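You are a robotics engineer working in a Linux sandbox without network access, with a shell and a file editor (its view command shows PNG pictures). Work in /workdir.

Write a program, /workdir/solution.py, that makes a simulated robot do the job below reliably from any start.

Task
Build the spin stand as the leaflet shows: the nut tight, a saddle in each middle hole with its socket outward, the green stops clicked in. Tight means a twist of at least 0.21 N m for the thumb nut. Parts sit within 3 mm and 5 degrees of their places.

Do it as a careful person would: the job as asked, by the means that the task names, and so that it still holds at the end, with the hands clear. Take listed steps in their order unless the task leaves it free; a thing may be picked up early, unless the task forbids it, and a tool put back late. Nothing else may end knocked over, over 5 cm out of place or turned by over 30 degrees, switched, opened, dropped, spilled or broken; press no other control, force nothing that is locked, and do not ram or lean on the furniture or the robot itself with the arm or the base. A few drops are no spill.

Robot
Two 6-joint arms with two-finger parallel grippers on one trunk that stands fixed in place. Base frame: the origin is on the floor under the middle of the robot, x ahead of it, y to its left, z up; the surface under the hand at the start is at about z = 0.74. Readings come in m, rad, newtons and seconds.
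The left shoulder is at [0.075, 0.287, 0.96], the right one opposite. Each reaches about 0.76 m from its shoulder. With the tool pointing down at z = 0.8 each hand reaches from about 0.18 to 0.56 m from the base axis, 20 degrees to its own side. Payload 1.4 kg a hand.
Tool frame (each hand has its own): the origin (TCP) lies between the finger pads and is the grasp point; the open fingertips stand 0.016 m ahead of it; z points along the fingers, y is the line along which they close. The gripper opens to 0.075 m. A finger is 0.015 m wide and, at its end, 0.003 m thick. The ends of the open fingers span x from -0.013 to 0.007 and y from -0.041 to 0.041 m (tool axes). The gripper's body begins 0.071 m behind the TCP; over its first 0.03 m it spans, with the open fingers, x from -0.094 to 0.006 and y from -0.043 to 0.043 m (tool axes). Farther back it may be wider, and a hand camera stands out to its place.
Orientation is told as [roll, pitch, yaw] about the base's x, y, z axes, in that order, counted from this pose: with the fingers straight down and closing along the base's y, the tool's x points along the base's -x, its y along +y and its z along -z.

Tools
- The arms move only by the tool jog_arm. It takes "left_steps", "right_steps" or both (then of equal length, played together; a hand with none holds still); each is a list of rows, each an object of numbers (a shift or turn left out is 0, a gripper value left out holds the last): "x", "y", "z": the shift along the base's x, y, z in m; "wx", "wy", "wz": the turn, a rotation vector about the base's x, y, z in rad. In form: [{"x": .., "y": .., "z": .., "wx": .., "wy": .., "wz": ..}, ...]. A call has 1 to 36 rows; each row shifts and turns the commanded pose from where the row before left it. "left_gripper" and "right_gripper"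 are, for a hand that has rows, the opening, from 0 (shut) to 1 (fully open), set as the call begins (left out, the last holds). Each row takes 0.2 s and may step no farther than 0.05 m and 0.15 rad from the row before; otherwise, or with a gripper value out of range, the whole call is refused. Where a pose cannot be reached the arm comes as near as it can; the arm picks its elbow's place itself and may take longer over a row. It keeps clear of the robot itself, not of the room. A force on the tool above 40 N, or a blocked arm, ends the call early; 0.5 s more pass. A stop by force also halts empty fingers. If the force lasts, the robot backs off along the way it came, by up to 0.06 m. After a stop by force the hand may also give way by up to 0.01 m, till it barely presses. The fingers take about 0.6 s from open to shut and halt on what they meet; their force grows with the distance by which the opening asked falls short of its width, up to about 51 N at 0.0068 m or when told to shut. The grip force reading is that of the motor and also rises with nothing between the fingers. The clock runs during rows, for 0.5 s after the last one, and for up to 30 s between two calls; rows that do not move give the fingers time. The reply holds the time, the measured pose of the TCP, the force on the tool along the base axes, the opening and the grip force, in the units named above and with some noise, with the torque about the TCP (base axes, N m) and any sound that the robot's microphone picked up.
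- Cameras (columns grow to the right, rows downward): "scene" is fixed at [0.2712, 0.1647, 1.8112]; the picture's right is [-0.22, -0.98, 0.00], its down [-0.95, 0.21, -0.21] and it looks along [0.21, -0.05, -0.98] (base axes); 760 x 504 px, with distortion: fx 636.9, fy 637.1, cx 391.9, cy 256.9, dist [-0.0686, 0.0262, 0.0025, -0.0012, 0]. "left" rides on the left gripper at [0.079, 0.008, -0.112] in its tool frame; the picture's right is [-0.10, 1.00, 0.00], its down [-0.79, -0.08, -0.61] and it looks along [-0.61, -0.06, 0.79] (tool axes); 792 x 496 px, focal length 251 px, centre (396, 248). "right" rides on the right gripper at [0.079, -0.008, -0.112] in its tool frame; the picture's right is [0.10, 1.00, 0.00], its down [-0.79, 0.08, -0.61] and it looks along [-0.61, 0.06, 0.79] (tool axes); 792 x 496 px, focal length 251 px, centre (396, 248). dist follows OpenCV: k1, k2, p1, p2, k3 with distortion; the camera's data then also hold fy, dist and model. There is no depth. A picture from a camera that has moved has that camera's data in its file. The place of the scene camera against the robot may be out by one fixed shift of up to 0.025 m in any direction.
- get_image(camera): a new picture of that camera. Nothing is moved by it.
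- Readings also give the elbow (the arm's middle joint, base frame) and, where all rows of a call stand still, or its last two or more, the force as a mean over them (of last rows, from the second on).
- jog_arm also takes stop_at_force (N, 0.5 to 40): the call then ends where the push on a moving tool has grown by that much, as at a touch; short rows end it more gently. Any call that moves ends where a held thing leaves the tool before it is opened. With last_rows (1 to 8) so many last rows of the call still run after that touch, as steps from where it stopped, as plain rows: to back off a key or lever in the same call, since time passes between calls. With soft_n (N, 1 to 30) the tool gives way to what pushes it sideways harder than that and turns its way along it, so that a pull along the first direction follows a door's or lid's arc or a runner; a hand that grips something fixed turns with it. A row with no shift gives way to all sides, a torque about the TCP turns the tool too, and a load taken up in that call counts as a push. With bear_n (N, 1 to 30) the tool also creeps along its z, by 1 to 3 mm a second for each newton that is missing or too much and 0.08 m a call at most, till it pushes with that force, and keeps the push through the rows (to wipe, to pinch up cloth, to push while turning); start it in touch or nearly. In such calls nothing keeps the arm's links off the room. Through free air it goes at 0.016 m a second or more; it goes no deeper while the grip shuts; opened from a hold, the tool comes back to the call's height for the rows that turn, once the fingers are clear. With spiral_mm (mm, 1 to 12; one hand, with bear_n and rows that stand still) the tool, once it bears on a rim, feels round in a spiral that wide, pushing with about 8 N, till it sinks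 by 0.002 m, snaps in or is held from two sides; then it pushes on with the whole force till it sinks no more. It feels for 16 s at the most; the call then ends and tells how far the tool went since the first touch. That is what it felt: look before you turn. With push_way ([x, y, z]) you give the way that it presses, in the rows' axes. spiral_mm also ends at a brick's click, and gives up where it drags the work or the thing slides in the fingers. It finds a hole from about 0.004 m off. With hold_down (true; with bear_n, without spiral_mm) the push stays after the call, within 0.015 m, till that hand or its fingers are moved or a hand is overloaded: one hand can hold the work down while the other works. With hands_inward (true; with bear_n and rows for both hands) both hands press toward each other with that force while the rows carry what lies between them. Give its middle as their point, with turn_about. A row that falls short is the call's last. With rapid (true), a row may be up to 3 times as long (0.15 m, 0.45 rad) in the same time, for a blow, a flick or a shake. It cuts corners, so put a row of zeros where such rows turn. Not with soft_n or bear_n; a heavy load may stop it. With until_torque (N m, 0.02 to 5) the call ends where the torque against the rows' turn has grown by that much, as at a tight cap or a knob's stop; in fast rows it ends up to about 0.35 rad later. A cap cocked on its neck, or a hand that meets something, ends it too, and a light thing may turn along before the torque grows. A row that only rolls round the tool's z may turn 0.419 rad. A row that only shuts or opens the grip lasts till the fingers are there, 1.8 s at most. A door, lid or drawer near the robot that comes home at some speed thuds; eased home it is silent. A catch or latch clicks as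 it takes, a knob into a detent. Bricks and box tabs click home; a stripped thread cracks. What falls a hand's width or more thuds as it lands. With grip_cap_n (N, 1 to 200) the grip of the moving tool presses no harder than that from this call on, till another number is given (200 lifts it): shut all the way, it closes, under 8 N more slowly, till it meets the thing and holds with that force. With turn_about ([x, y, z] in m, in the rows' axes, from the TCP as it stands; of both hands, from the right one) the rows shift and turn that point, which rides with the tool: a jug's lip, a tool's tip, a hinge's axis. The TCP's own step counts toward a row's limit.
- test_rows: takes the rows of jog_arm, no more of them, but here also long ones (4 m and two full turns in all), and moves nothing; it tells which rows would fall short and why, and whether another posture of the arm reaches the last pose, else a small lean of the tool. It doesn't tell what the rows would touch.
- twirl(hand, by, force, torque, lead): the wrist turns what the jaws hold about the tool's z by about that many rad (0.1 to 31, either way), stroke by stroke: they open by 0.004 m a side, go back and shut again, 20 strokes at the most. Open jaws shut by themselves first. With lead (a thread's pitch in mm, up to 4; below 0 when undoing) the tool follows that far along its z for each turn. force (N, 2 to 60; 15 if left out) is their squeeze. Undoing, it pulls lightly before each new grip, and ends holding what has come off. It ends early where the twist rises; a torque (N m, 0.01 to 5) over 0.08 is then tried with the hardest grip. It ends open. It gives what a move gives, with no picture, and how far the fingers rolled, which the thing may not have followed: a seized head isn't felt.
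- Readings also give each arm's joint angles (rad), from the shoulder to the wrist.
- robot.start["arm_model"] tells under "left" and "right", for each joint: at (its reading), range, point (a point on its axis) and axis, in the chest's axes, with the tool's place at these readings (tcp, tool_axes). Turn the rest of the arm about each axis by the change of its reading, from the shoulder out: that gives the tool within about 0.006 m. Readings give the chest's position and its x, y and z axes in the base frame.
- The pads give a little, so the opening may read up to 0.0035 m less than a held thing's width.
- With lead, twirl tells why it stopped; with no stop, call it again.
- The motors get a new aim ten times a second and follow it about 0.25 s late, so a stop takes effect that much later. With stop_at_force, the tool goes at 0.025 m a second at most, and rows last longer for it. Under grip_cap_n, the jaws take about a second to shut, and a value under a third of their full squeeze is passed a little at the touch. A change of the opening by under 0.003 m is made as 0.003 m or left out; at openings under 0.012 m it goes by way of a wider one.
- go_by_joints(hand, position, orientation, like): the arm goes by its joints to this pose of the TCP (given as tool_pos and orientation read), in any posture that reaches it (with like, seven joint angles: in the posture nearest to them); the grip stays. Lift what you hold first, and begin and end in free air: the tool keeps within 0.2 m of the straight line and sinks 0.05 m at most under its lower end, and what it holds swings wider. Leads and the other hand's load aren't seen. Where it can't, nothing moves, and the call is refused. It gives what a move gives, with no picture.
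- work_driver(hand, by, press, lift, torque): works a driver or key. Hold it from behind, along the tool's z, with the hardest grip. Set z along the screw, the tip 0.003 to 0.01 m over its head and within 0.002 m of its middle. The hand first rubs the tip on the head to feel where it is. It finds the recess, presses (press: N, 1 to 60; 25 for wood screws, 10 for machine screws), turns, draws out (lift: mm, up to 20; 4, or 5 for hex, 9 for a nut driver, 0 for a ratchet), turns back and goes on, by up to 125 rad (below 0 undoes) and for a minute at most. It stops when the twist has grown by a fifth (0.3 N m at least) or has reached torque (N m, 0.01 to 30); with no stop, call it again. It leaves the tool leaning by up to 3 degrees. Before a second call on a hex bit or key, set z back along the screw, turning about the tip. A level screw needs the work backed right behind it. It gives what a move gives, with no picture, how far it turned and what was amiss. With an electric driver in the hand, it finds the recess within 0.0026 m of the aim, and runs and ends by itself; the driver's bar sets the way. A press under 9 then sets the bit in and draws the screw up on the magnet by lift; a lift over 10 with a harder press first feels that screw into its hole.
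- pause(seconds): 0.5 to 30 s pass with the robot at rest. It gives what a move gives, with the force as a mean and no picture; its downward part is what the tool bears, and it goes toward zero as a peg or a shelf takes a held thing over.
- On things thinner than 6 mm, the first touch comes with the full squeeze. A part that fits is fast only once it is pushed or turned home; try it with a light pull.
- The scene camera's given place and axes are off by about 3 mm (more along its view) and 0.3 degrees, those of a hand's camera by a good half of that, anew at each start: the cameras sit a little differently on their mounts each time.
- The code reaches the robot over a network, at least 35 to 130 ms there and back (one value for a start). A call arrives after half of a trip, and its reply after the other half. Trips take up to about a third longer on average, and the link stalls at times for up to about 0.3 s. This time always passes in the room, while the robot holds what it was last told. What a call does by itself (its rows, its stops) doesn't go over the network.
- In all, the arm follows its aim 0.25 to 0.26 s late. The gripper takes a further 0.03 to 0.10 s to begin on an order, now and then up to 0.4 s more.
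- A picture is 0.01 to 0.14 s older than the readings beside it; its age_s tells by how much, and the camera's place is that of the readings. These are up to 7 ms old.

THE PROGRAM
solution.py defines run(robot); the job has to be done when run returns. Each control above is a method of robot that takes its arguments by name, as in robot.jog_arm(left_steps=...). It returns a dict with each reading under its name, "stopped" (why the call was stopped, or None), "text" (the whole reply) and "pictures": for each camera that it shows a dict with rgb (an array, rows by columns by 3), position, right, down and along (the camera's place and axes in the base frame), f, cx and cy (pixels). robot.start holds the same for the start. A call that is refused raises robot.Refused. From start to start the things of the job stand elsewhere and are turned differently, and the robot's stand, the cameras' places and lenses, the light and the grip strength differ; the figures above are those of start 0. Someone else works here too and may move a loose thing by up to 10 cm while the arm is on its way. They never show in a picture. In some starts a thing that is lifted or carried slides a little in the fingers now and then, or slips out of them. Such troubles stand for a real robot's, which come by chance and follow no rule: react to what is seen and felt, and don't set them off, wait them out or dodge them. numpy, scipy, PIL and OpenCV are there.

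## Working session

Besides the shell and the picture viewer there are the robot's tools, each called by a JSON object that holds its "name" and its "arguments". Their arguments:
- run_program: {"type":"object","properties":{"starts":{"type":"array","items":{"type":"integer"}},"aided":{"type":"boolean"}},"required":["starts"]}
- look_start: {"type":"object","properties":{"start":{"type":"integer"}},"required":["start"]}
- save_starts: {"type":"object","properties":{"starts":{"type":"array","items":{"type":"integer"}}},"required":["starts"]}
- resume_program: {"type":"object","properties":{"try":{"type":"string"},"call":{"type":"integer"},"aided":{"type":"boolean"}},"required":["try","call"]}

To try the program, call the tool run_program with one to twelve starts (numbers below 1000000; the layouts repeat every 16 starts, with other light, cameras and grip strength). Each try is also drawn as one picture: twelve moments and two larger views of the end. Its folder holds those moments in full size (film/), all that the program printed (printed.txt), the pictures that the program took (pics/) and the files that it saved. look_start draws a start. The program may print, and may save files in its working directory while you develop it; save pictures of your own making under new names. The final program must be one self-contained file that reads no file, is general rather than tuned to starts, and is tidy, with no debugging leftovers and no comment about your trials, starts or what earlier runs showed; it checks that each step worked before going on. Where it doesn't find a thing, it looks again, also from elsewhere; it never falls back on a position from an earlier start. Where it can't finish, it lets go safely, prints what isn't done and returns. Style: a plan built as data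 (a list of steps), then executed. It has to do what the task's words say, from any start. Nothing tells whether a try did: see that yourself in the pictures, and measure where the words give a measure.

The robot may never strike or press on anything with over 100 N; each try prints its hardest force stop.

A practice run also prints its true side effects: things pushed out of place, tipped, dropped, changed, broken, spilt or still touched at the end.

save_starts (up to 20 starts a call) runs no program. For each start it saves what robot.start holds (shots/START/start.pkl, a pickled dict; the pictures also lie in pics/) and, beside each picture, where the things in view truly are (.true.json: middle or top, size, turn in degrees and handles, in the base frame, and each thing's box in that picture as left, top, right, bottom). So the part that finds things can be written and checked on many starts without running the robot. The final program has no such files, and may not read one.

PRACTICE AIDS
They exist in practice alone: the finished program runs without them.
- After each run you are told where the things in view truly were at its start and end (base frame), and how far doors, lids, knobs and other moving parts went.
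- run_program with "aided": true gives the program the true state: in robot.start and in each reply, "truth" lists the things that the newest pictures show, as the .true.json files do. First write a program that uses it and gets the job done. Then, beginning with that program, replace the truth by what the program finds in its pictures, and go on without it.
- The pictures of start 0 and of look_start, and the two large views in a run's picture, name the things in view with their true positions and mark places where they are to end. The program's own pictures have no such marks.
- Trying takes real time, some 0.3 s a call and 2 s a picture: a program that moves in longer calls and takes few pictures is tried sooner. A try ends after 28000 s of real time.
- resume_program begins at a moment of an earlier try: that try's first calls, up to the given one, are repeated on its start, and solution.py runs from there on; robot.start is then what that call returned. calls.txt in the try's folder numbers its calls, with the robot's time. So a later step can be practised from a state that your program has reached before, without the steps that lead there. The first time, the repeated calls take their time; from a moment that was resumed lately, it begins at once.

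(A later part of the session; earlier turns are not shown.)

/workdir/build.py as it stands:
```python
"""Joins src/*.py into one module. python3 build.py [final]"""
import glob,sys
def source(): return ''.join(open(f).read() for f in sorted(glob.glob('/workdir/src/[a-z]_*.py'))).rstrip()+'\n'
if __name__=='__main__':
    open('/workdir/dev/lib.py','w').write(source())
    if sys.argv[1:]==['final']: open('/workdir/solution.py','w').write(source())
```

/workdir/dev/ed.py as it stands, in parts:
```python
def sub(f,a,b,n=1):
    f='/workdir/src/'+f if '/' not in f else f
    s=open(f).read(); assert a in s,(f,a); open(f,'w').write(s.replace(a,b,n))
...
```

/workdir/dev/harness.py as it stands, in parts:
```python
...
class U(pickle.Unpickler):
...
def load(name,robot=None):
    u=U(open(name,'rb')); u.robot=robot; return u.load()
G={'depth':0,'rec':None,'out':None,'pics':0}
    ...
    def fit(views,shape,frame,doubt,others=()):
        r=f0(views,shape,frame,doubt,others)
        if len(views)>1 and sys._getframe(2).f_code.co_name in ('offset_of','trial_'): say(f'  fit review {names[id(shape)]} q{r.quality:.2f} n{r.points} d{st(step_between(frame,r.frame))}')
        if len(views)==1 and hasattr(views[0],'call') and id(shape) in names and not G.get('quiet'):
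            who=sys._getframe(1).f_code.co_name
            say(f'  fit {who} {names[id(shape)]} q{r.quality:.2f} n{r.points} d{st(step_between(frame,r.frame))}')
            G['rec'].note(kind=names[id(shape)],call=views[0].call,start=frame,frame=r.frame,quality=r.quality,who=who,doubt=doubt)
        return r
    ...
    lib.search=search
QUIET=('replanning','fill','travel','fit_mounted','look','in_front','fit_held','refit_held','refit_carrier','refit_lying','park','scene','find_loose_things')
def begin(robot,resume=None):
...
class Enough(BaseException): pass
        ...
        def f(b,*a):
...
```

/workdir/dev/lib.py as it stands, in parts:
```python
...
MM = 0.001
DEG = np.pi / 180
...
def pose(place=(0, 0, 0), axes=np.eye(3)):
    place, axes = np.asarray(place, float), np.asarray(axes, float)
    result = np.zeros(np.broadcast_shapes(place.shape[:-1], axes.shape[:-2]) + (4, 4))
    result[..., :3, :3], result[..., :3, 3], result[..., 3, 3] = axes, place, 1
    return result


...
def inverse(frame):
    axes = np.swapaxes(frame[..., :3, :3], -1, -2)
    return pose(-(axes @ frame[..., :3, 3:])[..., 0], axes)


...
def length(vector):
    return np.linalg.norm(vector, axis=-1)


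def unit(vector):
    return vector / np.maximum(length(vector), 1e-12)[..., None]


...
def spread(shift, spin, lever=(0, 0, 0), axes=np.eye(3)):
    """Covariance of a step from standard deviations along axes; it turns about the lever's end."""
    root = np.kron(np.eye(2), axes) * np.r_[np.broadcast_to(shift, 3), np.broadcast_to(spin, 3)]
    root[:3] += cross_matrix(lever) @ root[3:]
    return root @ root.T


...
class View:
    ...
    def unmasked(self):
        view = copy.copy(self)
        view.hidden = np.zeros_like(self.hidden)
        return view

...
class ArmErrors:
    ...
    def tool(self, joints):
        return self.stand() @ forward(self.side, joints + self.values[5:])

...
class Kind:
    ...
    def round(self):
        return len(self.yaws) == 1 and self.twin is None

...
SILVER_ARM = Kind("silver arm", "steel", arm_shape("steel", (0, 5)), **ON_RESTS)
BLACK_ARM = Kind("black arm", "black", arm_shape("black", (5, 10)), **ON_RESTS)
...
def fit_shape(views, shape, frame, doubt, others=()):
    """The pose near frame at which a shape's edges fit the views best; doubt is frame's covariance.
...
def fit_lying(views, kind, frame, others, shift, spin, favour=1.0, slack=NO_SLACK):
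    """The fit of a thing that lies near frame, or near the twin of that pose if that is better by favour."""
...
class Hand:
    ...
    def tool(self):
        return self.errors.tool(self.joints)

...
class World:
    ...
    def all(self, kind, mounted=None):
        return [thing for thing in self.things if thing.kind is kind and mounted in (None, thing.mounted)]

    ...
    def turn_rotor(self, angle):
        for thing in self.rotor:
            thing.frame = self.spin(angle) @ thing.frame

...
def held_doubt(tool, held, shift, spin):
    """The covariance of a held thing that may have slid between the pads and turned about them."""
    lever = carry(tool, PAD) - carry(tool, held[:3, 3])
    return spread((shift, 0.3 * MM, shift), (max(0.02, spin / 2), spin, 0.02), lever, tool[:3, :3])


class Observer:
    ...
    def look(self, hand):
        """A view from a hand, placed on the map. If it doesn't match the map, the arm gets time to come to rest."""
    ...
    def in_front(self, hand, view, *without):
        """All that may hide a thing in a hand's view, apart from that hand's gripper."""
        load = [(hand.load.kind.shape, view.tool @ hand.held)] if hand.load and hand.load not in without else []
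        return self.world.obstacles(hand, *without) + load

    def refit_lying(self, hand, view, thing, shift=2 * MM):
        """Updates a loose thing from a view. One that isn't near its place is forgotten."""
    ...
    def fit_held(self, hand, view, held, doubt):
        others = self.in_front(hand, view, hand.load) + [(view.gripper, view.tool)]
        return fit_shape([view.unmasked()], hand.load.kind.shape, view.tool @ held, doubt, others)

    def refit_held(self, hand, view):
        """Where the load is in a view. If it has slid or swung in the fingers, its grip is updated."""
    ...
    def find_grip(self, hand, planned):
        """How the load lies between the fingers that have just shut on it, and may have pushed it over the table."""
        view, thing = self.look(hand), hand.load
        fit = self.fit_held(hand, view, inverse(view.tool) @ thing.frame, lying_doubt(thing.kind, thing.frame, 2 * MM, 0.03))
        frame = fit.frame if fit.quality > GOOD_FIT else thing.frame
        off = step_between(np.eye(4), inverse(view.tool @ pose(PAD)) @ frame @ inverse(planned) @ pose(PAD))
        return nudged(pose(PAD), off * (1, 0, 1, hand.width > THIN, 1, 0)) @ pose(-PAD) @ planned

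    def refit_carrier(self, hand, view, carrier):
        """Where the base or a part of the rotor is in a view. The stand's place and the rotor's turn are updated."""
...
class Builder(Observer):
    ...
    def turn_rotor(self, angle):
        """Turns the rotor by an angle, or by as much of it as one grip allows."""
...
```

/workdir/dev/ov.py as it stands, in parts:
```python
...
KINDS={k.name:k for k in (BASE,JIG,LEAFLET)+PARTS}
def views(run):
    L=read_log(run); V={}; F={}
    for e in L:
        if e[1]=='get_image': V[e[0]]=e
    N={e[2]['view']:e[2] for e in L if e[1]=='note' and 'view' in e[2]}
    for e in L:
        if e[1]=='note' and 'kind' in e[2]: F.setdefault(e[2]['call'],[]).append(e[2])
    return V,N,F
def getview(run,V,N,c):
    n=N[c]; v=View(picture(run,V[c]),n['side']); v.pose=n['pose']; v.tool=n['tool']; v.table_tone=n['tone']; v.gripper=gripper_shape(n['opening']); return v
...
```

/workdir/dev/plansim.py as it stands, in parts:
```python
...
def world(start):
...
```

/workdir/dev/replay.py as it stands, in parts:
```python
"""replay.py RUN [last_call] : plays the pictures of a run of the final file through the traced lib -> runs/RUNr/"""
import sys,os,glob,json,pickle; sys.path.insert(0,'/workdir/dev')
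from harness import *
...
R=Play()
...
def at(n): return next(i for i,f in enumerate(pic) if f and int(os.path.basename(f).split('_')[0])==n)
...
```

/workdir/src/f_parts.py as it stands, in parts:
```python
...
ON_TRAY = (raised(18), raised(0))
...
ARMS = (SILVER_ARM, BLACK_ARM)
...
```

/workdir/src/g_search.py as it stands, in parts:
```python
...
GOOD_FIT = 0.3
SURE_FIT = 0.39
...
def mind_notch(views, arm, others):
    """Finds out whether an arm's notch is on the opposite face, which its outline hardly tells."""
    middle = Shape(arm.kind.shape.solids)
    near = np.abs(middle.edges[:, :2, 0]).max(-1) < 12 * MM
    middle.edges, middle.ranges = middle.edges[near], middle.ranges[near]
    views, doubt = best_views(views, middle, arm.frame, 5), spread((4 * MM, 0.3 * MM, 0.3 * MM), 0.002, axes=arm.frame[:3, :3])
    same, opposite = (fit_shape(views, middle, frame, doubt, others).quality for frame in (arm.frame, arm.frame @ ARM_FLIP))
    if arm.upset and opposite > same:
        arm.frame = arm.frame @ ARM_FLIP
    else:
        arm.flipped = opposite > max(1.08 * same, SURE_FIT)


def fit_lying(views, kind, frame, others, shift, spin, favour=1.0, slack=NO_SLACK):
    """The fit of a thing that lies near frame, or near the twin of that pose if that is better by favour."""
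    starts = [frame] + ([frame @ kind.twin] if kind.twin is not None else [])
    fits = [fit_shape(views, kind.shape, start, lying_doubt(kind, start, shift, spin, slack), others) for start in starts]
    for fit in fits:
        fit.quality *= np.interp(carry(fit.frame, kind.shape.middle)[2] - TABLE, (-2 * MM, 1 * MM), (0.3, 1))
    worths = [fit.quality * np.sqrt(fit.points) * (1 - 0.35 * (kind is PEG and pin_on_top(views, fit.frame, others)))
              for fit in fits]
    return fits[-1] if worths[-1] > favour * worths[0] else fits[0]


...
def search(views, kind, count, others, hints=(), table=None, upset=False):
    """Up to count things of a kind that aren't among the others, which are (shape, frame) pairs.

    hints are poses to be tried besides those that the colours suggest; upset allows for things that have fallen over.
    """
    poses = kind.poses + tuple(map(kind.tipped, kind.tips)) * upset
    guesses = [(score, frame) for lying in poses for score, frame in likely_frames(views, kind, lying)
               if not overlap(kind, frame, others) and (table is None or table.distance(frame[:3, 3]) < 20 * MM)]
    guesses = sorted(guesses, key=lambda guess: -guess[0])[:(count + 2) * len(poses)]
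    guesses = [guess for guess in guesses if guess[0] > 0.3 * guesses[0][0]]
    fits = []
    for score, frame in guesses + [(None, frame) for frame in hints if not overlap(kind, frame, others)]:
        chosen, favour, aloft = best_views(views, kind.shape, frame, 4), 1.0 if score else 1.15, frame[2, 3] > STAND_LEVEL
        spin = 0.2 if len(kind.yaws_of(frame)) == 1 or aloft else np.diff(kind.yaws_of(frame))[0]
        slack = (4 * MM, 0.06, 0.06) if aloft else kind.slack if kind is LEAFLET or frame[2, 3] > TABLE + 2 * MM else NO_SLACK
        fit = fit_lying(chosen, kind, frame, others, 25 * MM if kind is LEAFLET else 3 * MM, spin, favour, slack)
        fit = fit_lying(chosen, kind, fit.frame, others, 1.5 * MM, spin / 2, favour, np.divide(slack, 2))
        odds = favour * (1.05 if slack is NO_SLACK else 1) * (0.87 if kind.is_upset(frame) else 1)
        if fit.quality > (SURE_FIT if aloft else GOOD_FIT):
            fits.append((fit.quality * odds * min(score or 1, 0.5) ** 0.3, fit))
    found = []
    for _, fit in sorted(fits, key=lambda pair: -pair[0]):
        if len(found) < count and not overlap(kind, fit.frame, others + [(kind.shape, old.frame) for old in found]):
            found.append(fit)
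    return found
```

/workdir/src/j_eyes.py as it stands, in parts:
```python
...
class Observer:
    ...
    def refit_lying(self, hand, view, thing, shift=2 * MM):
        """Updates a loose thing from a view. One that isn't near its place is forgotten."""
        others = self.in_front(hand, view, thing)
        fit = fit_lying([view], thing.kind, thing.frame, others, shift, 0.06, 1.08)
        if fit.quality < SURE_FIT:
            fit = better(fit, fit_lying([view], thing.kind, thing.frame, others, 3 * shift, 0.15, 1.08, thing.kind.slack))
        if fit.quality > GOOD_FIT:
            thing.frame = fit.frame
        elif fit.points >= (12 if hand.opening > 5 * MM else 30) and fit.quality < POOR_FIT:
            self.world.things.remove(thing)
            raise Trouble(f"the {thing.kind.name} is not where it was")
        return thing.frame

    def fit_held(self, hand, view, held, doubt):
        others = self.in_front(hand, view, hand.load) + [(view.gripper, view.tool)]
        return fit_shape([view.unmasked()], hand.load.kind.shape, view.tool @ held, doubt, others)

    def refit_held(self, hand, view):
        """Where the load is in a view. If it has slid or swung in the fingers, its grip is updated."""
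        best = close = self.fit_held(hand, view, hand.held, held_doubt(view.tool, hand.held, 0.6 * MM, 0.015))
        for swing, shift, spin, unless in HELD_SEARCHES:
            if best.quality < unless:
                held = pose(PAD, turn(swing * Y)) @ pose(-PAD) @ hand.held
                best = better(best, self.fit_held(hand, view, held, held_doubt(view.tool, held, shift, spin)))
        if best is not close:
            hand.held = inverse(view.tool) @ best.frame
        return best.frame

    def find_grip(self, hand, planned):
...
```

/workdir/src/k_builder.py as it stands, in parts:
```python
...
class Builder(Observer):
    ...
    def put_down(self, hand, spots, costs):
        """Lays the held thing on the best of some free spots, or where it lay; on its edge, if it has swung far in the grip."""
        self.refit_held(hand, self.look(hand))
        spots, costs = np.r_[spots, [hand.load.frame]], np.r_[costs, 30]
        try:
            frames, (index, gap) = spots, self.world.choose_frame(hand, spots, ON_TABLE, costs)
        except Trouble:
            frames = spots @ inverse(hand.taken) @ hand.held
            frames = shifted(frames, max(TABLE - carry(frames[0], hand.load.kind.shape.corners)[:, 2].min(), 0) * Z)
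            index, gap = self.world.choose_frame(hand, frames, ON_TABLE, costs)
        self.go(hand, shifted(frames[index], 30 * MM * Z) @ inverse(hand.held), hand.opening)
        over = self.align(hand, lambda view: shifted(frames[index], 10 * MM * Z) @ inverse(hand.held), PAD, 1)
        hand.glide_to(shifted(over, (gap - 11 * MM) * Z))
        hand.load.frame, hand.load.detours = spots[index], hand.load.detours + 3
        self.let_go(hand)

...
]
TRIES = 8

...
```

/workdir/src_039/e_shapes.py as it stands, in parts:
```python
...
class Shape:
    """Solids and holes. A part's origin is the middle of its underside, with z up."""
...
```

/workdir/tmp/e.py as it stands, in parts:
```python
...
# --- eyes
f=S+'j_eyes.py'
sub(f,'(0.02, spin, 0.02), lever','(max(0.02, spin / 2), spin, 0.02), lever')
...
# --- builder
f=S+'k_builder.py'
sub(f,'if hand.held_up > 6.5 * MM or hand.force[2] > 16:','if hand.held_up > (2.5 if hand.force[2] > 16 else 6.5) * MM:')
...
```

```bash
cd /workdir && cat > tmp/r4.py <<'EOF'
B=load(out+'/state_survey1.pkl',G['rec']); G['quiet']=1
L,Rt=B.hands
R.i=at(460); v=B.look(L); arm=B.world.all(SILVER_ARM)[0]; B.world.turn_rotor(149.3*DEG); B.refit_carrier(L,v,arm)
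th=B.world.all(BLACK_ARM)[0]
V={}
for n in (463,465,467):
    R.i=at(n); Rt.opening=0.036; v=V[n]=B.look(Rt); B.refit_lying(Rt,v,th)
T=th.frame.copy(); D=(-16,-12,-8,-5,-3,0,3,5,8,12,16)
for n in V:
    o=[]
    for d in D:
        th.frame=T@pose(d*MM*X); f=fit_lying([V[n]],th.kind,th.frame,B.in_front(Rt,V[n],th),2*MM,0.06,1.08); B.refit_lying(Rt,V[n],th)
        o.append(f'{d}>{(inverse(T)@th.frame)[0,3]*1e3:.1f}q{f.quality:.2f}')
    print(n,*o)
th.frame=T
Rt.load,Rt.width,Rt.opening=th,0.022,0.021
R.i=at(470); v=B.look(Rt); pl=inverse(v.tool)@th.frame; pl[1,3]=0
R.i=at(470); H=B.find_grip(Rt,pl)
for n in (476,480):
    R.i=at(n); v=B.look(Rt); o=[]
    for d in D:
        Rt.held=H@pose(d*MM*X); f=B.fit_held(Rt,v,Rt.held,held_doubt(v.tool,Rt.held,0.6*MM,0.015)); h=B.refit_held(Rt,v)
        o.append(f'{d}>{(inverse(v.tool@H)@h)[0,3]*1e3:.1f}q{f.quality:.2f}')
    print(n,*o)
EOF
cd dev && python3 replay.py 039_start85 2000 /workdir/tmp/r4.py
```

```text
463 -16>-15.6q0.72 -12>-8.6q0.78 -8>-7.7q0.80 -5>-0.6q0.90 -3>-0.1q0.90 0>-0.0q0.90 3>0.0q0.90 5>0.6q0.86 8>7.2q0.73 12>8.2q0.70 16>16.7q0.69
465 -16>-15.1q0.65 -12>-9.7q0.68 -8>-8.1q0.70 -5>-3.2q0.72 -3>-0.3q0.77 0>-0.5q0.76 3>-0.1q0.77 5>6.5q0.66 8>7.1q0.66 12>11.8q0.63 16>15.3q0.63
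467 -16>-14.3q0.67 -12>-8.1q0.74 -8>-7.8q0.76 -5>-4.4q0.72 -3>-0.0q0.78 0>0.0q0.79 3>0.0q0.79 5>6.1q0.67 8>7.1q0.68 12>10.8q0.65 16>16.1q0.65
476 -16>-15.6q0.76 -12>-12.0q0.70 -8>-8.1q0.70 -5>-5.4q0.68 -3>-1.2q0.80 0>0.1q0.82 3>1.8q0.77 5>5.2q0.73 8>7.8q0.74 12>12.1q0.59 16>15.2q0.56
480 -16>-15.9q0.73 -12>-11.8q0.69 -8>-8.1q0.68 -5>-1.2q0.65 -3>-1.3q0.78 0>0.0q0.79 3>1.2q0.77 5>5.0q0.69 8>7.7q0.71 12>11.5q0.59 16>15.4q0.53
```

```bash
cd /workdir && sed -n '/^class Shape/,/^def /p' src/e_shapes.py; sed -n '/^def spread/,/^def /p' src/a_geometry.py; cat dev/ov.py | head -50; sed -n '1,12p' src/g_search.py; grep -n "GOOD_FIT\b.*=\|SURE_FIT.*= " src/*.py | head -3; sed -n '/^def lying_doubt/,/^def /p' src/*.py
```

```text
class Shape:
    """Solids and holes. A part's origin is the middle of its underside, with z up."""

    def __init__(self, solids, holes=()):
        self.solids = solids
        groups = [(solid.colour, self.free_edges(solid)) for solid in solids if solid.colour] + list(holes)
        self.edges = np.vstack([edges for _, edges in groups] or [np.zeros((0, 4, 3))])
        self.ranges = np.array([COLOURS[colour] for colour, edges in groups for _ in edges])
        self.corners = np.vstack([solid.corners for solid in solids])
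        self.middle = (self.corners.min(0) + self.corners.max(0)) / 2
        self.radius = length(self.corners - self.middle).max()

    def free_edges(self, solid):
        """The edges of a solid, without those where it joins another."""
        edges = in_pieces(solid.edges)
        first, second = edges[:, 2], edges[:, 3]
        cosine = (first * second).sum(-1, keepdims=True)
        free = np.ones(len(edges), bool)
        for face, side in ((first, second), (second, first)):
            probes = edges[:, :2].mean(1) + 0.1 * MM * face - 0.4 * MM * unit(side - cosine * face)
            for other in self.solids:
                free &= (other is solid) | (other.distance(probes) > 0)
        return edges[free]

    def inside(self, colour):
        """Points well inside the solids of a colour."""
        return np.vstack([0.35 * solid.middle + 0.65 * solid.corners for solid in self.solids if solid.colour == colour])

    def distance(self, frame, points):
        """A lower bound on the distance of points, exact enough within 5 cm."""
        local = carry(inverse(frame), points)
        result = np.maximum(self.corners.min(0) - local, local - self.corners.max(0)).max(-1)
        near = result < 0.05
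        if near.any():
            result[near] = np.min([solid.distance(local[near]) for solid in self.solids], 0)
        return result

    def blocks(self, frame, eye, points):
        eye, points = carry(inverse(frame), eye), carry(inverse(frame), points)
        rays, result = unit(points - eye), np.zeros(len(points), bool)
        for solid in self.solids:
            way = solid.middle - eye
            near = ~result & (way @ way - (rays @ way) ** 2 < solid.radius ** 2)
            if near.any():
                result[near] = solid.blocks(eye, points[near])
        return result


def spread(shift, spin, lever=(0, 0, 0), axes=np.eye(3)):
    """Covariance of a step from standard deviations along axes; it turns about the lever's end."""
    root = np.kron(np.eye(2), axes) * np.r_[np.broadcast_to(shift, 3), np.broadcast_to(spin, 3)]
    root[:3] += cross_matrix(lever) @ root[3:]
    return root @ root.T


"""ov.py run call[:nth] ... : overlays of the fits made in those pictures"""
from tools import *
from rec import *
import argparse
KINDS={k.name:k for k in (BASE,JIG,LEAFLET)+PARTS}
def views(run):
    L=read_log(run); V={}; F={}
    for e in L:
        if e[1]=='get_image': V[e[0]]=e
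    N={e[2]['view']:e[2] for e in L if e[1]=='note' and 'view' in e[2]}
    for e in L:
        if e[1]=='note' and 'kind' in e[2]: F.setdefault(e[2]['call'],[]).append(e[2])
    return V,N,F
def getview(run,V,N,c):
    n=N[c]; v=View(picture(run,V[c]),n['side']); v.pose=n['pose']; v.tool=n['tool']; v.table_tone=n['tone']; v.gripper=gripper_shape(n['opening']); return v
if __name__=='__main__':
    a=argparse.ArgumentParser(); a.add_argument('run'); a.add_argument('calls',nargs='+'); a.add_argument('-c',type=int,default=3); a.add_argument('-s',type=int,default=380); a.add_argument('-p',type=int,default=14); a.add_argument('-n',action='store_true'); a=a.parse_args()
    V,N,F=views(a.run); ims=[]
    for c in a.calls:
        c,*k=c.split(':'); c=int(c); v=getview(a.run,V,N,c)
        if k==['f']: im=cv2.resize(v.rgb[::-1,::-1,::-1],None,fx=a.s/792,fy=a.s/792,interpolation=cv2.INTER_AREA)
        elif k==['c']: im=cv2.resize((255*(v.rgb[::-1,::-1,::-1][90:330,276:516]/255.)**0.7).astype(np.uint8),(a.s,a.s),interpolation=cv2.INTER_CUBIC)
        else:
            f=F[c][int(k[0]) if k else -1]; S=KINDS[f['kind']].shape
            im=overlay(v,[(S,f['frame'])],size=a.s,pad=a.p,others=[(v.gripper,v.tool)] if not a.n else [(Shape([box(None,(-1,1),(-50,50),(-50,50))]),v.pose@pose((0,0,.01),turn(Y*np.pi/2)))],gam=0.7)
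        im=np.ascontiguousarray(im); cv2.putText(im,str(c),(3,14),0,0.5,(0,255,255),1); ims.append(im)
    mont(ims,'/workdir/tmp/o.png',a.c)
# ---------------------------------------------------------------- finding things on the table

POOR_FIT = 0.18
GOOD_FIT = 0.3
SURE_FIT = 0.39
CELL = 2 * MM
CORNER = np.array([0.19, -0.76])
CELLS = (340, 760)


def colour_map(views, colour, height):
    """Seen from above, how much the plane at this height has a colour, over all the views."""
src/g_search.py:4:GOOD_FIT = 0.3
src/g_search.py:5:SURE_FIT = 0.39
def lying_doubt(kind, frame, shift, spin, slack=NO_SLACK):
    """The covariance of a thing that may have slid and turned on the table about its middle."""
    return spread((shift, shift, slack[0]), (*slack[1:], 0 if kind.round else spin),
                  frame[:3, :3] @ kind.shape.middle, turn(yaw_of(frame) * Z))


def pin_on_top(views, frame, others):
```

```bash
cd /workdir && cat > dev/along.py <<'EOF'
from ov import *
import glob,sys,copy,pickle
out=[]
for run in sys.argv[2:]:
    V,N,F=views(run)
    for c in sorted(F):
        fs=[f for f in F[c] if f['kind'] in('silver arm','black arm') and f['who'] in('fit_lying','fit_held','<listcomp>')]
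        if not fs or c not in N or c%2 and len(sys.argv)>6: continue
        f=fs[0]; K=KINDS[f['kind']]; n=N[c]
        if f['quality']<0.4: continue
        v=getview(run,V,N,c); S=copy.copy(K.shape); keep=np.abs(unit(S.edges[:,1]-S.edges[:,0])[:,0])<0.9; S.edges,S.ranges=S.edges[keep],S.ranges[keep]
        others=[(KINDS[k].shape,fr) for k,fr,m in n['things'] if k!=f['kind']]+[(v.gripper,v.tool)]
        d=spread((1.5*MM,0.1*MM,0.1*MM),0.001,axes=f['frame'][:3,:3]); sh=(0,-4,4,-8,8,-12,12,-16,16)
        fits=[fit_shape([v],S,f['frame']@pose(s*MM*X),d,others) for s in sh]
        out.append((run,c,f['kind'],bool(n['load']),f['quality'],[((inverse(f['frame'])@x.frame)[0,3]*1e3,x.quality,x.points) for x in fits]))
pickle.dump(out,open(sys.argv[1],'wb'))
EOF
cd dev; R=($(cd ../runs; ls -d 030_* 035_* 029_*)); time (python3 along.py ../tmp/al1.pkl ${R[@]:0:15} & python3 along.py ../tmp/al2.pkl ${R[@]:15}; wait); cat > ../tmp/al.py <<'EOF'
import pickle,numpy as np,collections
O=pickle.load(open('/workdir/tmp/al1.pkl','rb'))+pickle.load(open('/workdir/tmp/al2.pkl','rb'))
print(len(O)); rs=[]; by=collections.defaultdict(list)
for run,c,k,h,q,F in O:
    near=max([f for f in F if abs(f[0])<2.5] or [F[0]],key=lambda f:f[1]); far=max([f for f in F if abs(f[0])>=2.5] or [(0,0,0)],key=lambda f:f[1])
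    r=far[1]/max(near[1],1e-3); rs.append((r,near[1],near[2]))
    if r>0.95: by[run,k[0]].append(f'{c}{"h" if h else ""}:{far[0]:.0f}mm {near[1]:.2f}>{far[1]:.2f} n{far[2]}')
rs=np.array(rs); print(np.percentile(rs,[5,25,50,75,90,95,99],axis=0).round(2))
for k,v in by.items(): print(k,len(v),*v[:7],sep=' | ')
EOF
python3 ../tmp/al.py
```

```text
665
[[  0.2    0.24  34.  ]
 [  0.29   0.48  47.  ]
 [  0.39   0.58  67.  ]
 [  0.51   0.65  73.  ]
 [  0.81   0.7   83.  ]
 [  1.68   0.74  87.8 ]
 [  3.96   0.83 104.36]]
('029_start38', 'b') | 3 | 262:7mm 0.42>0.49 n58 | 264:3mm 0.28>0.34 n64 | 278h:6mm 0.26>0.32 n66
('029_start39', 'b') | 3 | 374:-5mm 0.40>0.48 n59 | 376:-9mm 0.25>0.30 n64 | 378:-3mm 0.34>0.35 n68
('029_start41', 'b') | 1 | 270h:7mm 0.31>0.62 n75
('030_start55', 's') | 6 | 222:-8mm 0.11>0.43 n54 | 224:7mm 0.19>0.41 n35 | 324:-4mm 0.05>0.07 n32 | 326:4mm 0.10>0.10 n36 | 330:11mm 0.08>0.08 n21 | 334:11mm 0.08>0.08 n21
('030_start58', 'b') | 18 | 286h:-8mm 0.31>0.64 n53 | 298h:-7mm 0.24>0.56 n54 | 304h:-7mm 0.24>0.47 n54 | 306h:-7mm 0.28>0.52 n54 | 308h:-8mm 0.23>0.40 n53 | 310h:-7mm 0.23>0.44 n54 | 316h:-6mm 0.21>0.46 n54
('030_start61', 's') | 2 | 242:4mm 0.28>0.40 n41 | 262:-3mm 0.28>0.27 n73
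('030_start62', 's') | 2 | 182:-7mm 0.05>0.07 n33 | 194:-11mm 0.10>0.18 n58
('035_start68', 'b') | 14 | 496:7mm 0.16>0.61 n27 | 518:-5mm 0.22>0.37 n25 | 520:-7mm 0.16>0.38 n27 | 522:-7mm 0.22>0.30 n29 | 524:-8mm 0.27>0.29 n28 | 526:-15mm 0.25>0.31 n23 | 548:-5mm 0.22>0.49 n45
('035_start69', 'b') | 6 | 258:7mm 0.13>0.69 n41 | 260:8mm 0.14>0.71 n42 | 262:8mm 0.12>0.63 n29 | 264:8mm 0.09>0.59 n20 | 266:8mm 0.15>0.65 n26 | 278:8mm 0.20>0.20 n35
('035_start77', 's') | 2 | 290:-6mm 0.08>0.45 n121 | 404:-7mm 0.18>0.42 n148
real	0m59.768s
user	1m47.036s
sys	0m0.543s
```

```bash
cd /workdir && cat > /tmp/e1.py <<'EOF'
import sys; sys.path.insert(0,'/workdir/dev')
from ed import *
sub('e_shapes.py','''    def inside(self, colour):''','''    def with_edges(self, chosen):
        """The same shape, to be fitted by some of its edges alone."""
        part = copy.copy(self)
        part.edges, part.ranges = self.edges[chosen], self.ranges[chosen]
        return part

    def inside(self, colour):''')
sub('g_search.py','''    middle = Shape(arm.kind.shape.solids)
    near = np.abs(middle.edges[:, :2, 0]).max(-1) < 12 * MM
    middle.edges, middle.ranges = middle.edges[near], middle.ranges[near]
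''','''    bare = Shape(arm.kind.shape.solids)
    middle = bare.with_edges(np.abs(bare.edges[:, :2, 0]).max(-1) < 12 * MM)
''')
sub('g_search.py','''def fit_lying(views''','''def lengthwise(views, kind, frame, others):
    """A fitted pose; an arm's is slid to where its holes and ends fit, which weigh too little beside its long edges."""
    if kind not in ARMS:
        return frame
    marks = kind.shape.with_edges(np.abs(unit(kind.shape.edges[:, 1] - kind.shape.edges[:, 0])[:, 0]) < 0.9)
    doubt = spread((1.5 * MM, 0.1 * MM, 0.1 * MM), 0.001, axes=frame[:3, :3])
    fits = [fit_shape(views, marks, frame @ pose(shift * MM * X), doubt, others) for shift in (0, -4, 4, -8, 8, -12, 12, -16, 16)]
    best = max(fits, key=lambda fit: fit.quality)
    return best.frame if best.quality > max(1.4 * fits[0].quality, SURE_FIT) and best.points >= 20 else frame


def fit_lying(views''')
sub('g_search.py','''        odds = favour *''','''        fit.frame = lengthwise(chosen, kind, fit.frame, others)
        odds = favour *''')
sub('j_eyes.py','''        if fit.quality > GOOD_FIT:
            thing.frame = fit.frame
        elif fit.points >= (12''','''        if fit.quality > GOOD_FIT:
            thing.frame = lengthwise([view], thing.kind, fit.frame, others)
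        elif fit.points >= (12''')
sub('j_eyes.py','''    def fit_held(self, hand, view, held, doubt):
        others = self.in_front(hand, view, hand.load) + [(view.gripper, view.tool)]
        return fit_shape([view.unmasked()], hand.load.kind.shape, view.tool @ held, doubt, others)
''','''    def hiding_load(self, hand, view):
        return self.in_front(hand, view, hand.load) + [(view.gripper, view.tool)]

    def fit_held(self, hand, view, held, doubt):
        return fit_shape([view.unmasked()], hand.load.kind.shape, view.tool @ held, doubt, self.hiding_load(hand, view))
''')
sub('j_eyes.py','''        if best is not close:
            hand.held = inverse(view.tool) @ best.frame
        return best.frame
''','''        frame = lengthwise([view.unmasked()], hand.load.kind, best.frame, self.hiding_load(hand, view))
        if frame is not close.frame:
            hand.held = inverse(view.tool) @ frame
        return frame
''')
sub('k_builder.py','''        """Lays the held thing on the best of some free spots, or where it lay; on its edge, if it has swung far in the grip."""
        self.refit_held(hand, self.look(hand))
        spots, costs = np.r_[spots, [hand.load.frame]], np.r_[costs, 30]
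''','''        """Lays the held thing on the best of some free spots, or where it lay; on its edge, if it has swung far in the grip."""
        self.refit_held(hand, self.look(hand))
        if hand.load.kind.poses is not ON_TRAY:
            spots, costs = np.r_[spots, [hand.load.frame]], np.r_[costs, 30]
''')
sub('k_builder.py','TRIES = 8','TRIES = 10')
sub('/workdir/dev/harness.py',"QUIET=('replanning',","QUIET=('hiding_load','replanning',")
EOF
python3 /tmp/e1.py && python3 build.py && grep -n "ON_TRAY" src/f_parts.py && cd dev && python3 replay.py 039_start85 2000 /workdir/tmp/r4.py && sed -n '/^class Kind/,/^@dataclass/p' ../src/f_parts.py | head -70
```

```text
143:ON_TRAY = (raised(18), raised(0))
158:RING = Kind("bearing ring", "steel", washer("steel", 17.6, 4.5, 6.4), 2, ON_TRAY)
160:                                        [hole("brass", 6.4, 4)]), 1, ON_TRAY)
161:DISC = Kind("clamp disc", "white", washer("white", 20, 3.8, 4.2), 1, ON_TRAY)
463 -16>-0.1q0.72 -12>-0.2q0.78 -8>-0.1q0.80 -5>-0.6q0.90 -3>-0.1q0.90 0>-0.0q0.90 3>0.0q0.90 5>0.6q0.86 8>0.0q0.73 12>0.1q0.70 16>-0.0q0.69
465 -16>-0.1q0.65 -12>-1.1q0.68 -8>-0.1q0.70 -5>-3.2q0.72 -3>-0.3q0.77 0>-0.5q0.76 3>-0.1q0.77 5>-0.1q0.66 8>-0.1q0.66 12>-0.1q0.63 16>-0.1q0.63
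467 -16>-0.0q0.67 -12>-0.0q0.74 -8>0.0q0.76 -5>-4.4q0.72 -3>-0.0q0.78 0>0.0q0.79 3>0.0q0.79 5>-0.0q0.67 8>-0.0q0.68 12>-0.0q0.65 16>0.0q0.65
476 -16>-1.0q0.76 -12>-1.0q0.70 -8>-1.1q0.70 -5>0.1q0.68 -3>-1.2q0.80 0>0.1q0.82 3>1.8q0.77 5>0.1q0.73 8>0.7q0.74 12>0.6q0.59 16>0.1q0.56
480 -16>-1.1q0.73 -12>-1.1q0.69 -8>0.1q0.68 -5>-1.2q0.65 -3>-1.3q0.78 0>0.0q0.79 3>1.2q0.77 5>0.5q0.69 8>0.6q0.71 12>0.5q0.59 16>-0.4q0.53
class Kind:
    """A kind of part.

    poses: how it may lie over a point of the table; yaws: the turns that look different;
    twin: a pose of nearly the same outline; slack: its freedom in height, roll and pitch as it lies;
    tips: the turns (degrees) by which it may have fallen over.
    """
    name: str
    colour: str
    shape: Shape
    count: int = 1
    poses: tuple = (np.eye(4),)
    yaws: tuple = (0.0,)
    twin: np.ndarray = None
    slack: tuple = NO_SLACK
    tips: tuple = ()

    @property
    def round(self):
        return len(self.yaws) == 1 and self.twin is None

    def tipped(self, tip):
        """The pose in which it touches the table, turned by so many degrees."""
        axes = turn(tip * DEG)
        return pose(-np.r_[axes[:2] @ self.shape.middle, (self.shape.corners @ axes[2]).min()], axes)

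    def is_upset(self, frame):
        return bool(self.tips) and frame[2, 2] < 0.7

    def yaws_of(self, frame):
        return steps_of(15, 360) if len(self.yaws) == 1 and self.is_upset(frame) else self.yaws


def washer(colour, radius, top, bore, bottom=0.0, sides=32):
    return Shape([lathe(colour, (radius, bottom), (radius, top), sides=sides)], [hole(colour, bore, top)])


def hub_shape():
    arc = [(27.8 * np.cos(angle), 27.8 * np.sin(angle)) for angle in np.linspace(24.8, 65.2, 5) * DEG]
    lug = np.array([(x, y, z) for x, y in arc + [(11.65, 11.65)] for z in (50, 56.2)]
                   + [(max(x, 13.25), max(y, 13.25), 57.8) for x, y in arc + [(0, 0)]]) * MM
    return Shape([lathe("red", (17.6, 0), (17.6, 44)), lathe("red", (27.8, 44), (27.8, 50)),
                  lathe("steel", (3.9, 50), (3.9, 76), (2.9, 77), sides=16)]
                 + [Solid(lug * (x, y, 1), "red") for x in (-1, 1) for y in (-1, 1)])


def arm_shape(colour, bridge):
    """An arm whose notch leaves a bridge between these heights."""
    return Shape([box(colour, (11.7 * end, 150 * end), (-11, 11), (0, 10)) for end in (-1, 1)]
                 + [box(colour, (-11.7, 11.7), (-11, 11), bridge)],
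                 [hole(colour, 4.2, bridge[1])]
                 + [hole(colour, 3.7, 10, (x * end, 0)) for x in (70, 100, 130) for end in (-1, 1)])


POSTS = tuple(itertools.product((25, 95), (-125, -195)))


def jig_shape():
    """The tray, the rack and the arms' rests, which are screwed down round the base."""
    solids = [box("wood", (5, 115), (-215, -105), (0, 8)), box("wood", (-57, 127), (-280, -244), (0, 12))]
    solids += [Solid(np.vstack([circle(radius, z, 8, post) for z in heights]))
               for post in POSTS for radius, heights in ((12, (8, 18)), (4, (18, 23)))]
    for side in (-1, 1):
        solids.append(box("wood", (162, 178), (59 * side, 277 * side), (0, 4)))
        solids += [box("wood", (150, 190), (y * side - 6, y * side + 6), (0, 12)) for y in (53, 283)]
    return Shape(solids)


def raised(height):
    return pose(Z * height * MM)
```

```bash
cd /workdir && cat > /tmp/e2.py <<'EOF'
import sys; sys.path.insert(0,'/workdir/dev')
from ed import *
sub('g_search.py','''    fits = [fit_shape(views, marks, frame @ pose(shift * MM * X), doubt, others) for shift in (0, -4, 4, -8, 8, -12, 12, -16, 16)]
    best = max(fits, key=lambda fit: fit.quality)
    return best.frame if best.quality > max(1.4 * fits[0].quality, SURE_FIT) and best.points >= 20 else frame
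''','''    fits = [fit_shape(views, marks, frame @ pose(shift * X), doubt, others) for shift in np.arange(-16, 17, 4) * MM]
    close, best = fits[len(fits) // 2], max(fits, key=lambda fit: fit.quality)
    best = best if best.quality > 1.4 * close.quality else close
    slid = length((best.frame - frame)[:3, 3]) > 2 * MM
    return best.frame if slid and best.quality > SURE_FIT and best.points >= 20 else frame
''')
EOF
python3 /tmp/e2.py && python3 build.py && cd dev && python3 replay.py 039_start85 2000 /workdir/tmp/r4.py; cat resurvey.py | head -40
```

```text
463 -16>-0.1q0.72 -12>-0.2q0.78 -8>-0.1q0.80 -5>-0.6q0.90 -3>-0.1q0.90 0>-0.0q0.90 3>0.0q0.90 5>0.6q0.86 8>0.0q0.73 12>0.1q0.70 16>-0.0q0.69
465 -16>-0.1q0.65 -12>-1.1q0.68 -8>-0.1q0.70 -5>-1.1q0.72 -3>-0.3q0.77 0>-0.5q0.76 3>-0.1q0.77 5>-0.1q0.66 8>-0.1q0.66 12>-0.1q0.63 16>-0.1q0.63
467 -16>-0.0q0.67 -12>-0.0q0.74 -8>0.0q0.76 -5>0.0q0.72 -3>-0.0q0.78 0>0.0q0.79 3>0.0q0.79 5>-0.0q0.67 8>-0.0q0.68 12>-0.0q0.65 16>0.0q0.65
476 -16>-1.0q0.76 -12>-1.0q0.70 -8>-1.1q0.70 -5>0.1q0.68 -3>-1.2q0.80 0>0.1q0.82 3>1.8q0.77 5>0.1q0.73 8>0.7q0.74 12>0.6q0.59 16>0.1q0.56
480 -16>-1.1q0.73 -12>-1.1q0.69 -8>0.1q0.68 -5>-1.2q0.65 -3>-1.3q0.78 0>0.0q0.79 3>1.2q0.77 5>0.5q0.69 8>0.6q0.71 12>0.5q0.59 16>-0.4q0.53
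"""resurvey.py RUN n : redo the survey after trouble n from its logged pictures"""
import sys; sys.path.insert(0,'/workdir/dev')
from harness import *
import harness,ov,time
def masked(v,B,n):
    h=[h for h in B.hands if h.side==v.side][0]
    v.gripper=gripper_shape(n['opening']); tool=v.told@inverse(h.errors.eye)
    for solid in v.gripper.solids:
        corners=np.clip(v.pixels(carry(tool,solid.corners)),-3000,3000).astype(np.int32)
        cv2.fillConvexPoly(v.hidden,cv2.convexHull(corners),1)
    v.hidden=cv2.dilate(v.hidden,np.ones((5,5),np.uint8))
    B.map.place(v,h.errors); v.tool=v.pose@inverse(h.errors.eye); return v
def survey_views(run,n):
    B=load(f'/workdir/runs/{run}/state_t{n}.pkl'); E=load(f'/workdir/runs/{run}/state_survey{n}.pkl')
    V,N,F=ov.views(run); calls=[c for c in V if B.call<c<=E.call]
    s=[c for c in calls if V[c][2]['camera']=='scene'][-1]
    sv=View(picture(run,V[s])); E.map.prepare(sv); sv.pose=E.scene_pose
    views=[sv]+[masked(View(picture(run,V[c]),N[c]['side']),E,N[c]) for c in calls if c>s and c in N]
    for h in B.hands: h.setbacks=[]; h.load=None; h.busy=False
    B.surveys+=1
    return B,[v for v in views if v.side is None or v.hits]
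if __name__=='__main__':
    class R: n=0
    run,n=sys.argv[1:3]
    B,views=survey_views(run,n)
    G['rec']=R; G['out']=sys.stdout; install()
    b0=[brief(t)+'*'*t.mounted for t in B.world.things]; t=time.time()
    B.review_stand(views); B.find_loose_things(views)
    b1=[brief(t)+'*'*t.mounted for t in B.world.things]; print('mounted before',[b for b in b0 if '*' in b]); print('after',[b for b in b1 if '*' in b],time.time()-t)
```

```bash
cd /workdir/dev && (timeout 280 python3 replay.py 039_start90 420 > ../tmp/rp90.txt 2>&1 &) ; cat > ../tmp/al3.py <<'EOF'
import sys; sys.path.insert(0,'/workdir/dev')
from ov import *
import lib,collections
tot=0
for run in sys.argv[1:]:
    V,N,F=views(run); o=[]
    for c in sorted(F):
        fs=[f for f in F[c] if f['kind'] in('silver arm','black arm') and f['who'] in('fit_lying','fit_held','<listcomp>')]
        if not fs or c not in N or fs[0]['quality']<0.3: continue
        f=fs[0]; n=N[c]; v=getview(run,V,N,c); tot+=1
        others=[(KINDS[k].shape,fr) for k,fr,m in n['things'] if k!=f['kind']]+[(v.gripper,v.tool)]
        r=lib.lengthwise([v],KINDS[f['kind']],f['frame'],others)
        if r is not f['frame']: o.append(f"{c}{f['kind'][0]}{'h' if n['load'] else ''}:{(inverse(f['frame'])@r)[0,3]*1e3:.0f}")
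    if o: print(run,*o)
print(tot)
EOF
python3 ../tmp/al3.py $(cd ../runs; ls -d 030_* 035_*); sleep 20; cat ../tmp/rp90.txt; grep -E "TROUBLE|SURPRISE|ERROR|DIVERGED|=== state" ../runs/039_start90r/trace.txt | sed 's/  */ /g' | cut -c1-50 | uniq | tr '\n' '|'
```

```text
030_start55 222s:-8 224s:7
030_start58 279b:-8 281b:-7 283b:-8 286bh:-8 291bh:-7 293bh:-7 295bh:-7 298bh:-7 301bh:-7 304bh:-7 306bh:-7 308bh:-8 310bh:-7 313bh:-7 316bh:-6 319bh:-7 321bh:-7 323bh:-7 325bh:-7 328bh:-7 331bh:-8 334bh:-7 336bh:-7 338bh:-7 340bh:-7 342bh:-7 344bh:-7 346bh:-8 348bh:-7 350bh:-7
030_start61 242s:4
035_start68 496b:7 548b:-5 560b:13 620b:5 622b:5
035_start69 251b:7 253b:7 255b:7 258b:7 260b:8 262b:8 264b:8 266b:8
035_start77 290s:-6 404s:-7
977
Trouble with the red hub: the red hub is not where it was
Trouble with the black arm: the black arm is not where it was
DIVERGED at 236 /workdir/runs/039_start90/pics/269_right.png scene
 25 === state survey0 at call 25 cpu 30| 53 === state m1 at call 53 cpu 34| 81 === state m2 at call 81 cpu 36| 109 === state m3 at call 109 cpu 38| 112 TROUBLE the red hub is not where it was| 112 === state t1 at call 112 cpu 39| 138 === state survey1 at call 138 cpu 84| 167 === state m4 at call 167 cpu 87| 218 === state m5 at call 218 cpu 96| 227 SURPRISE the right hand doesn't get to its go| 234 TROUBLE the black arm is not where it was| 234 === state t2 at call 234 cpu 101| 236 DIVERGED /workdir/runs/039_start90/pics/269_r|
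```

```bash
cd /workdir && awk 'length>130 {print FILENAME": "FNR": "length}' src/*.py; python3 build.py final && python3 -c "import solution" && rm -rf src_040 && cp -r src src_040 && md5sum solution.py; pkill -f replay.py
```

```text
6f1f8adc30c022b5bdf722397f0e1e7a  solution.py
```

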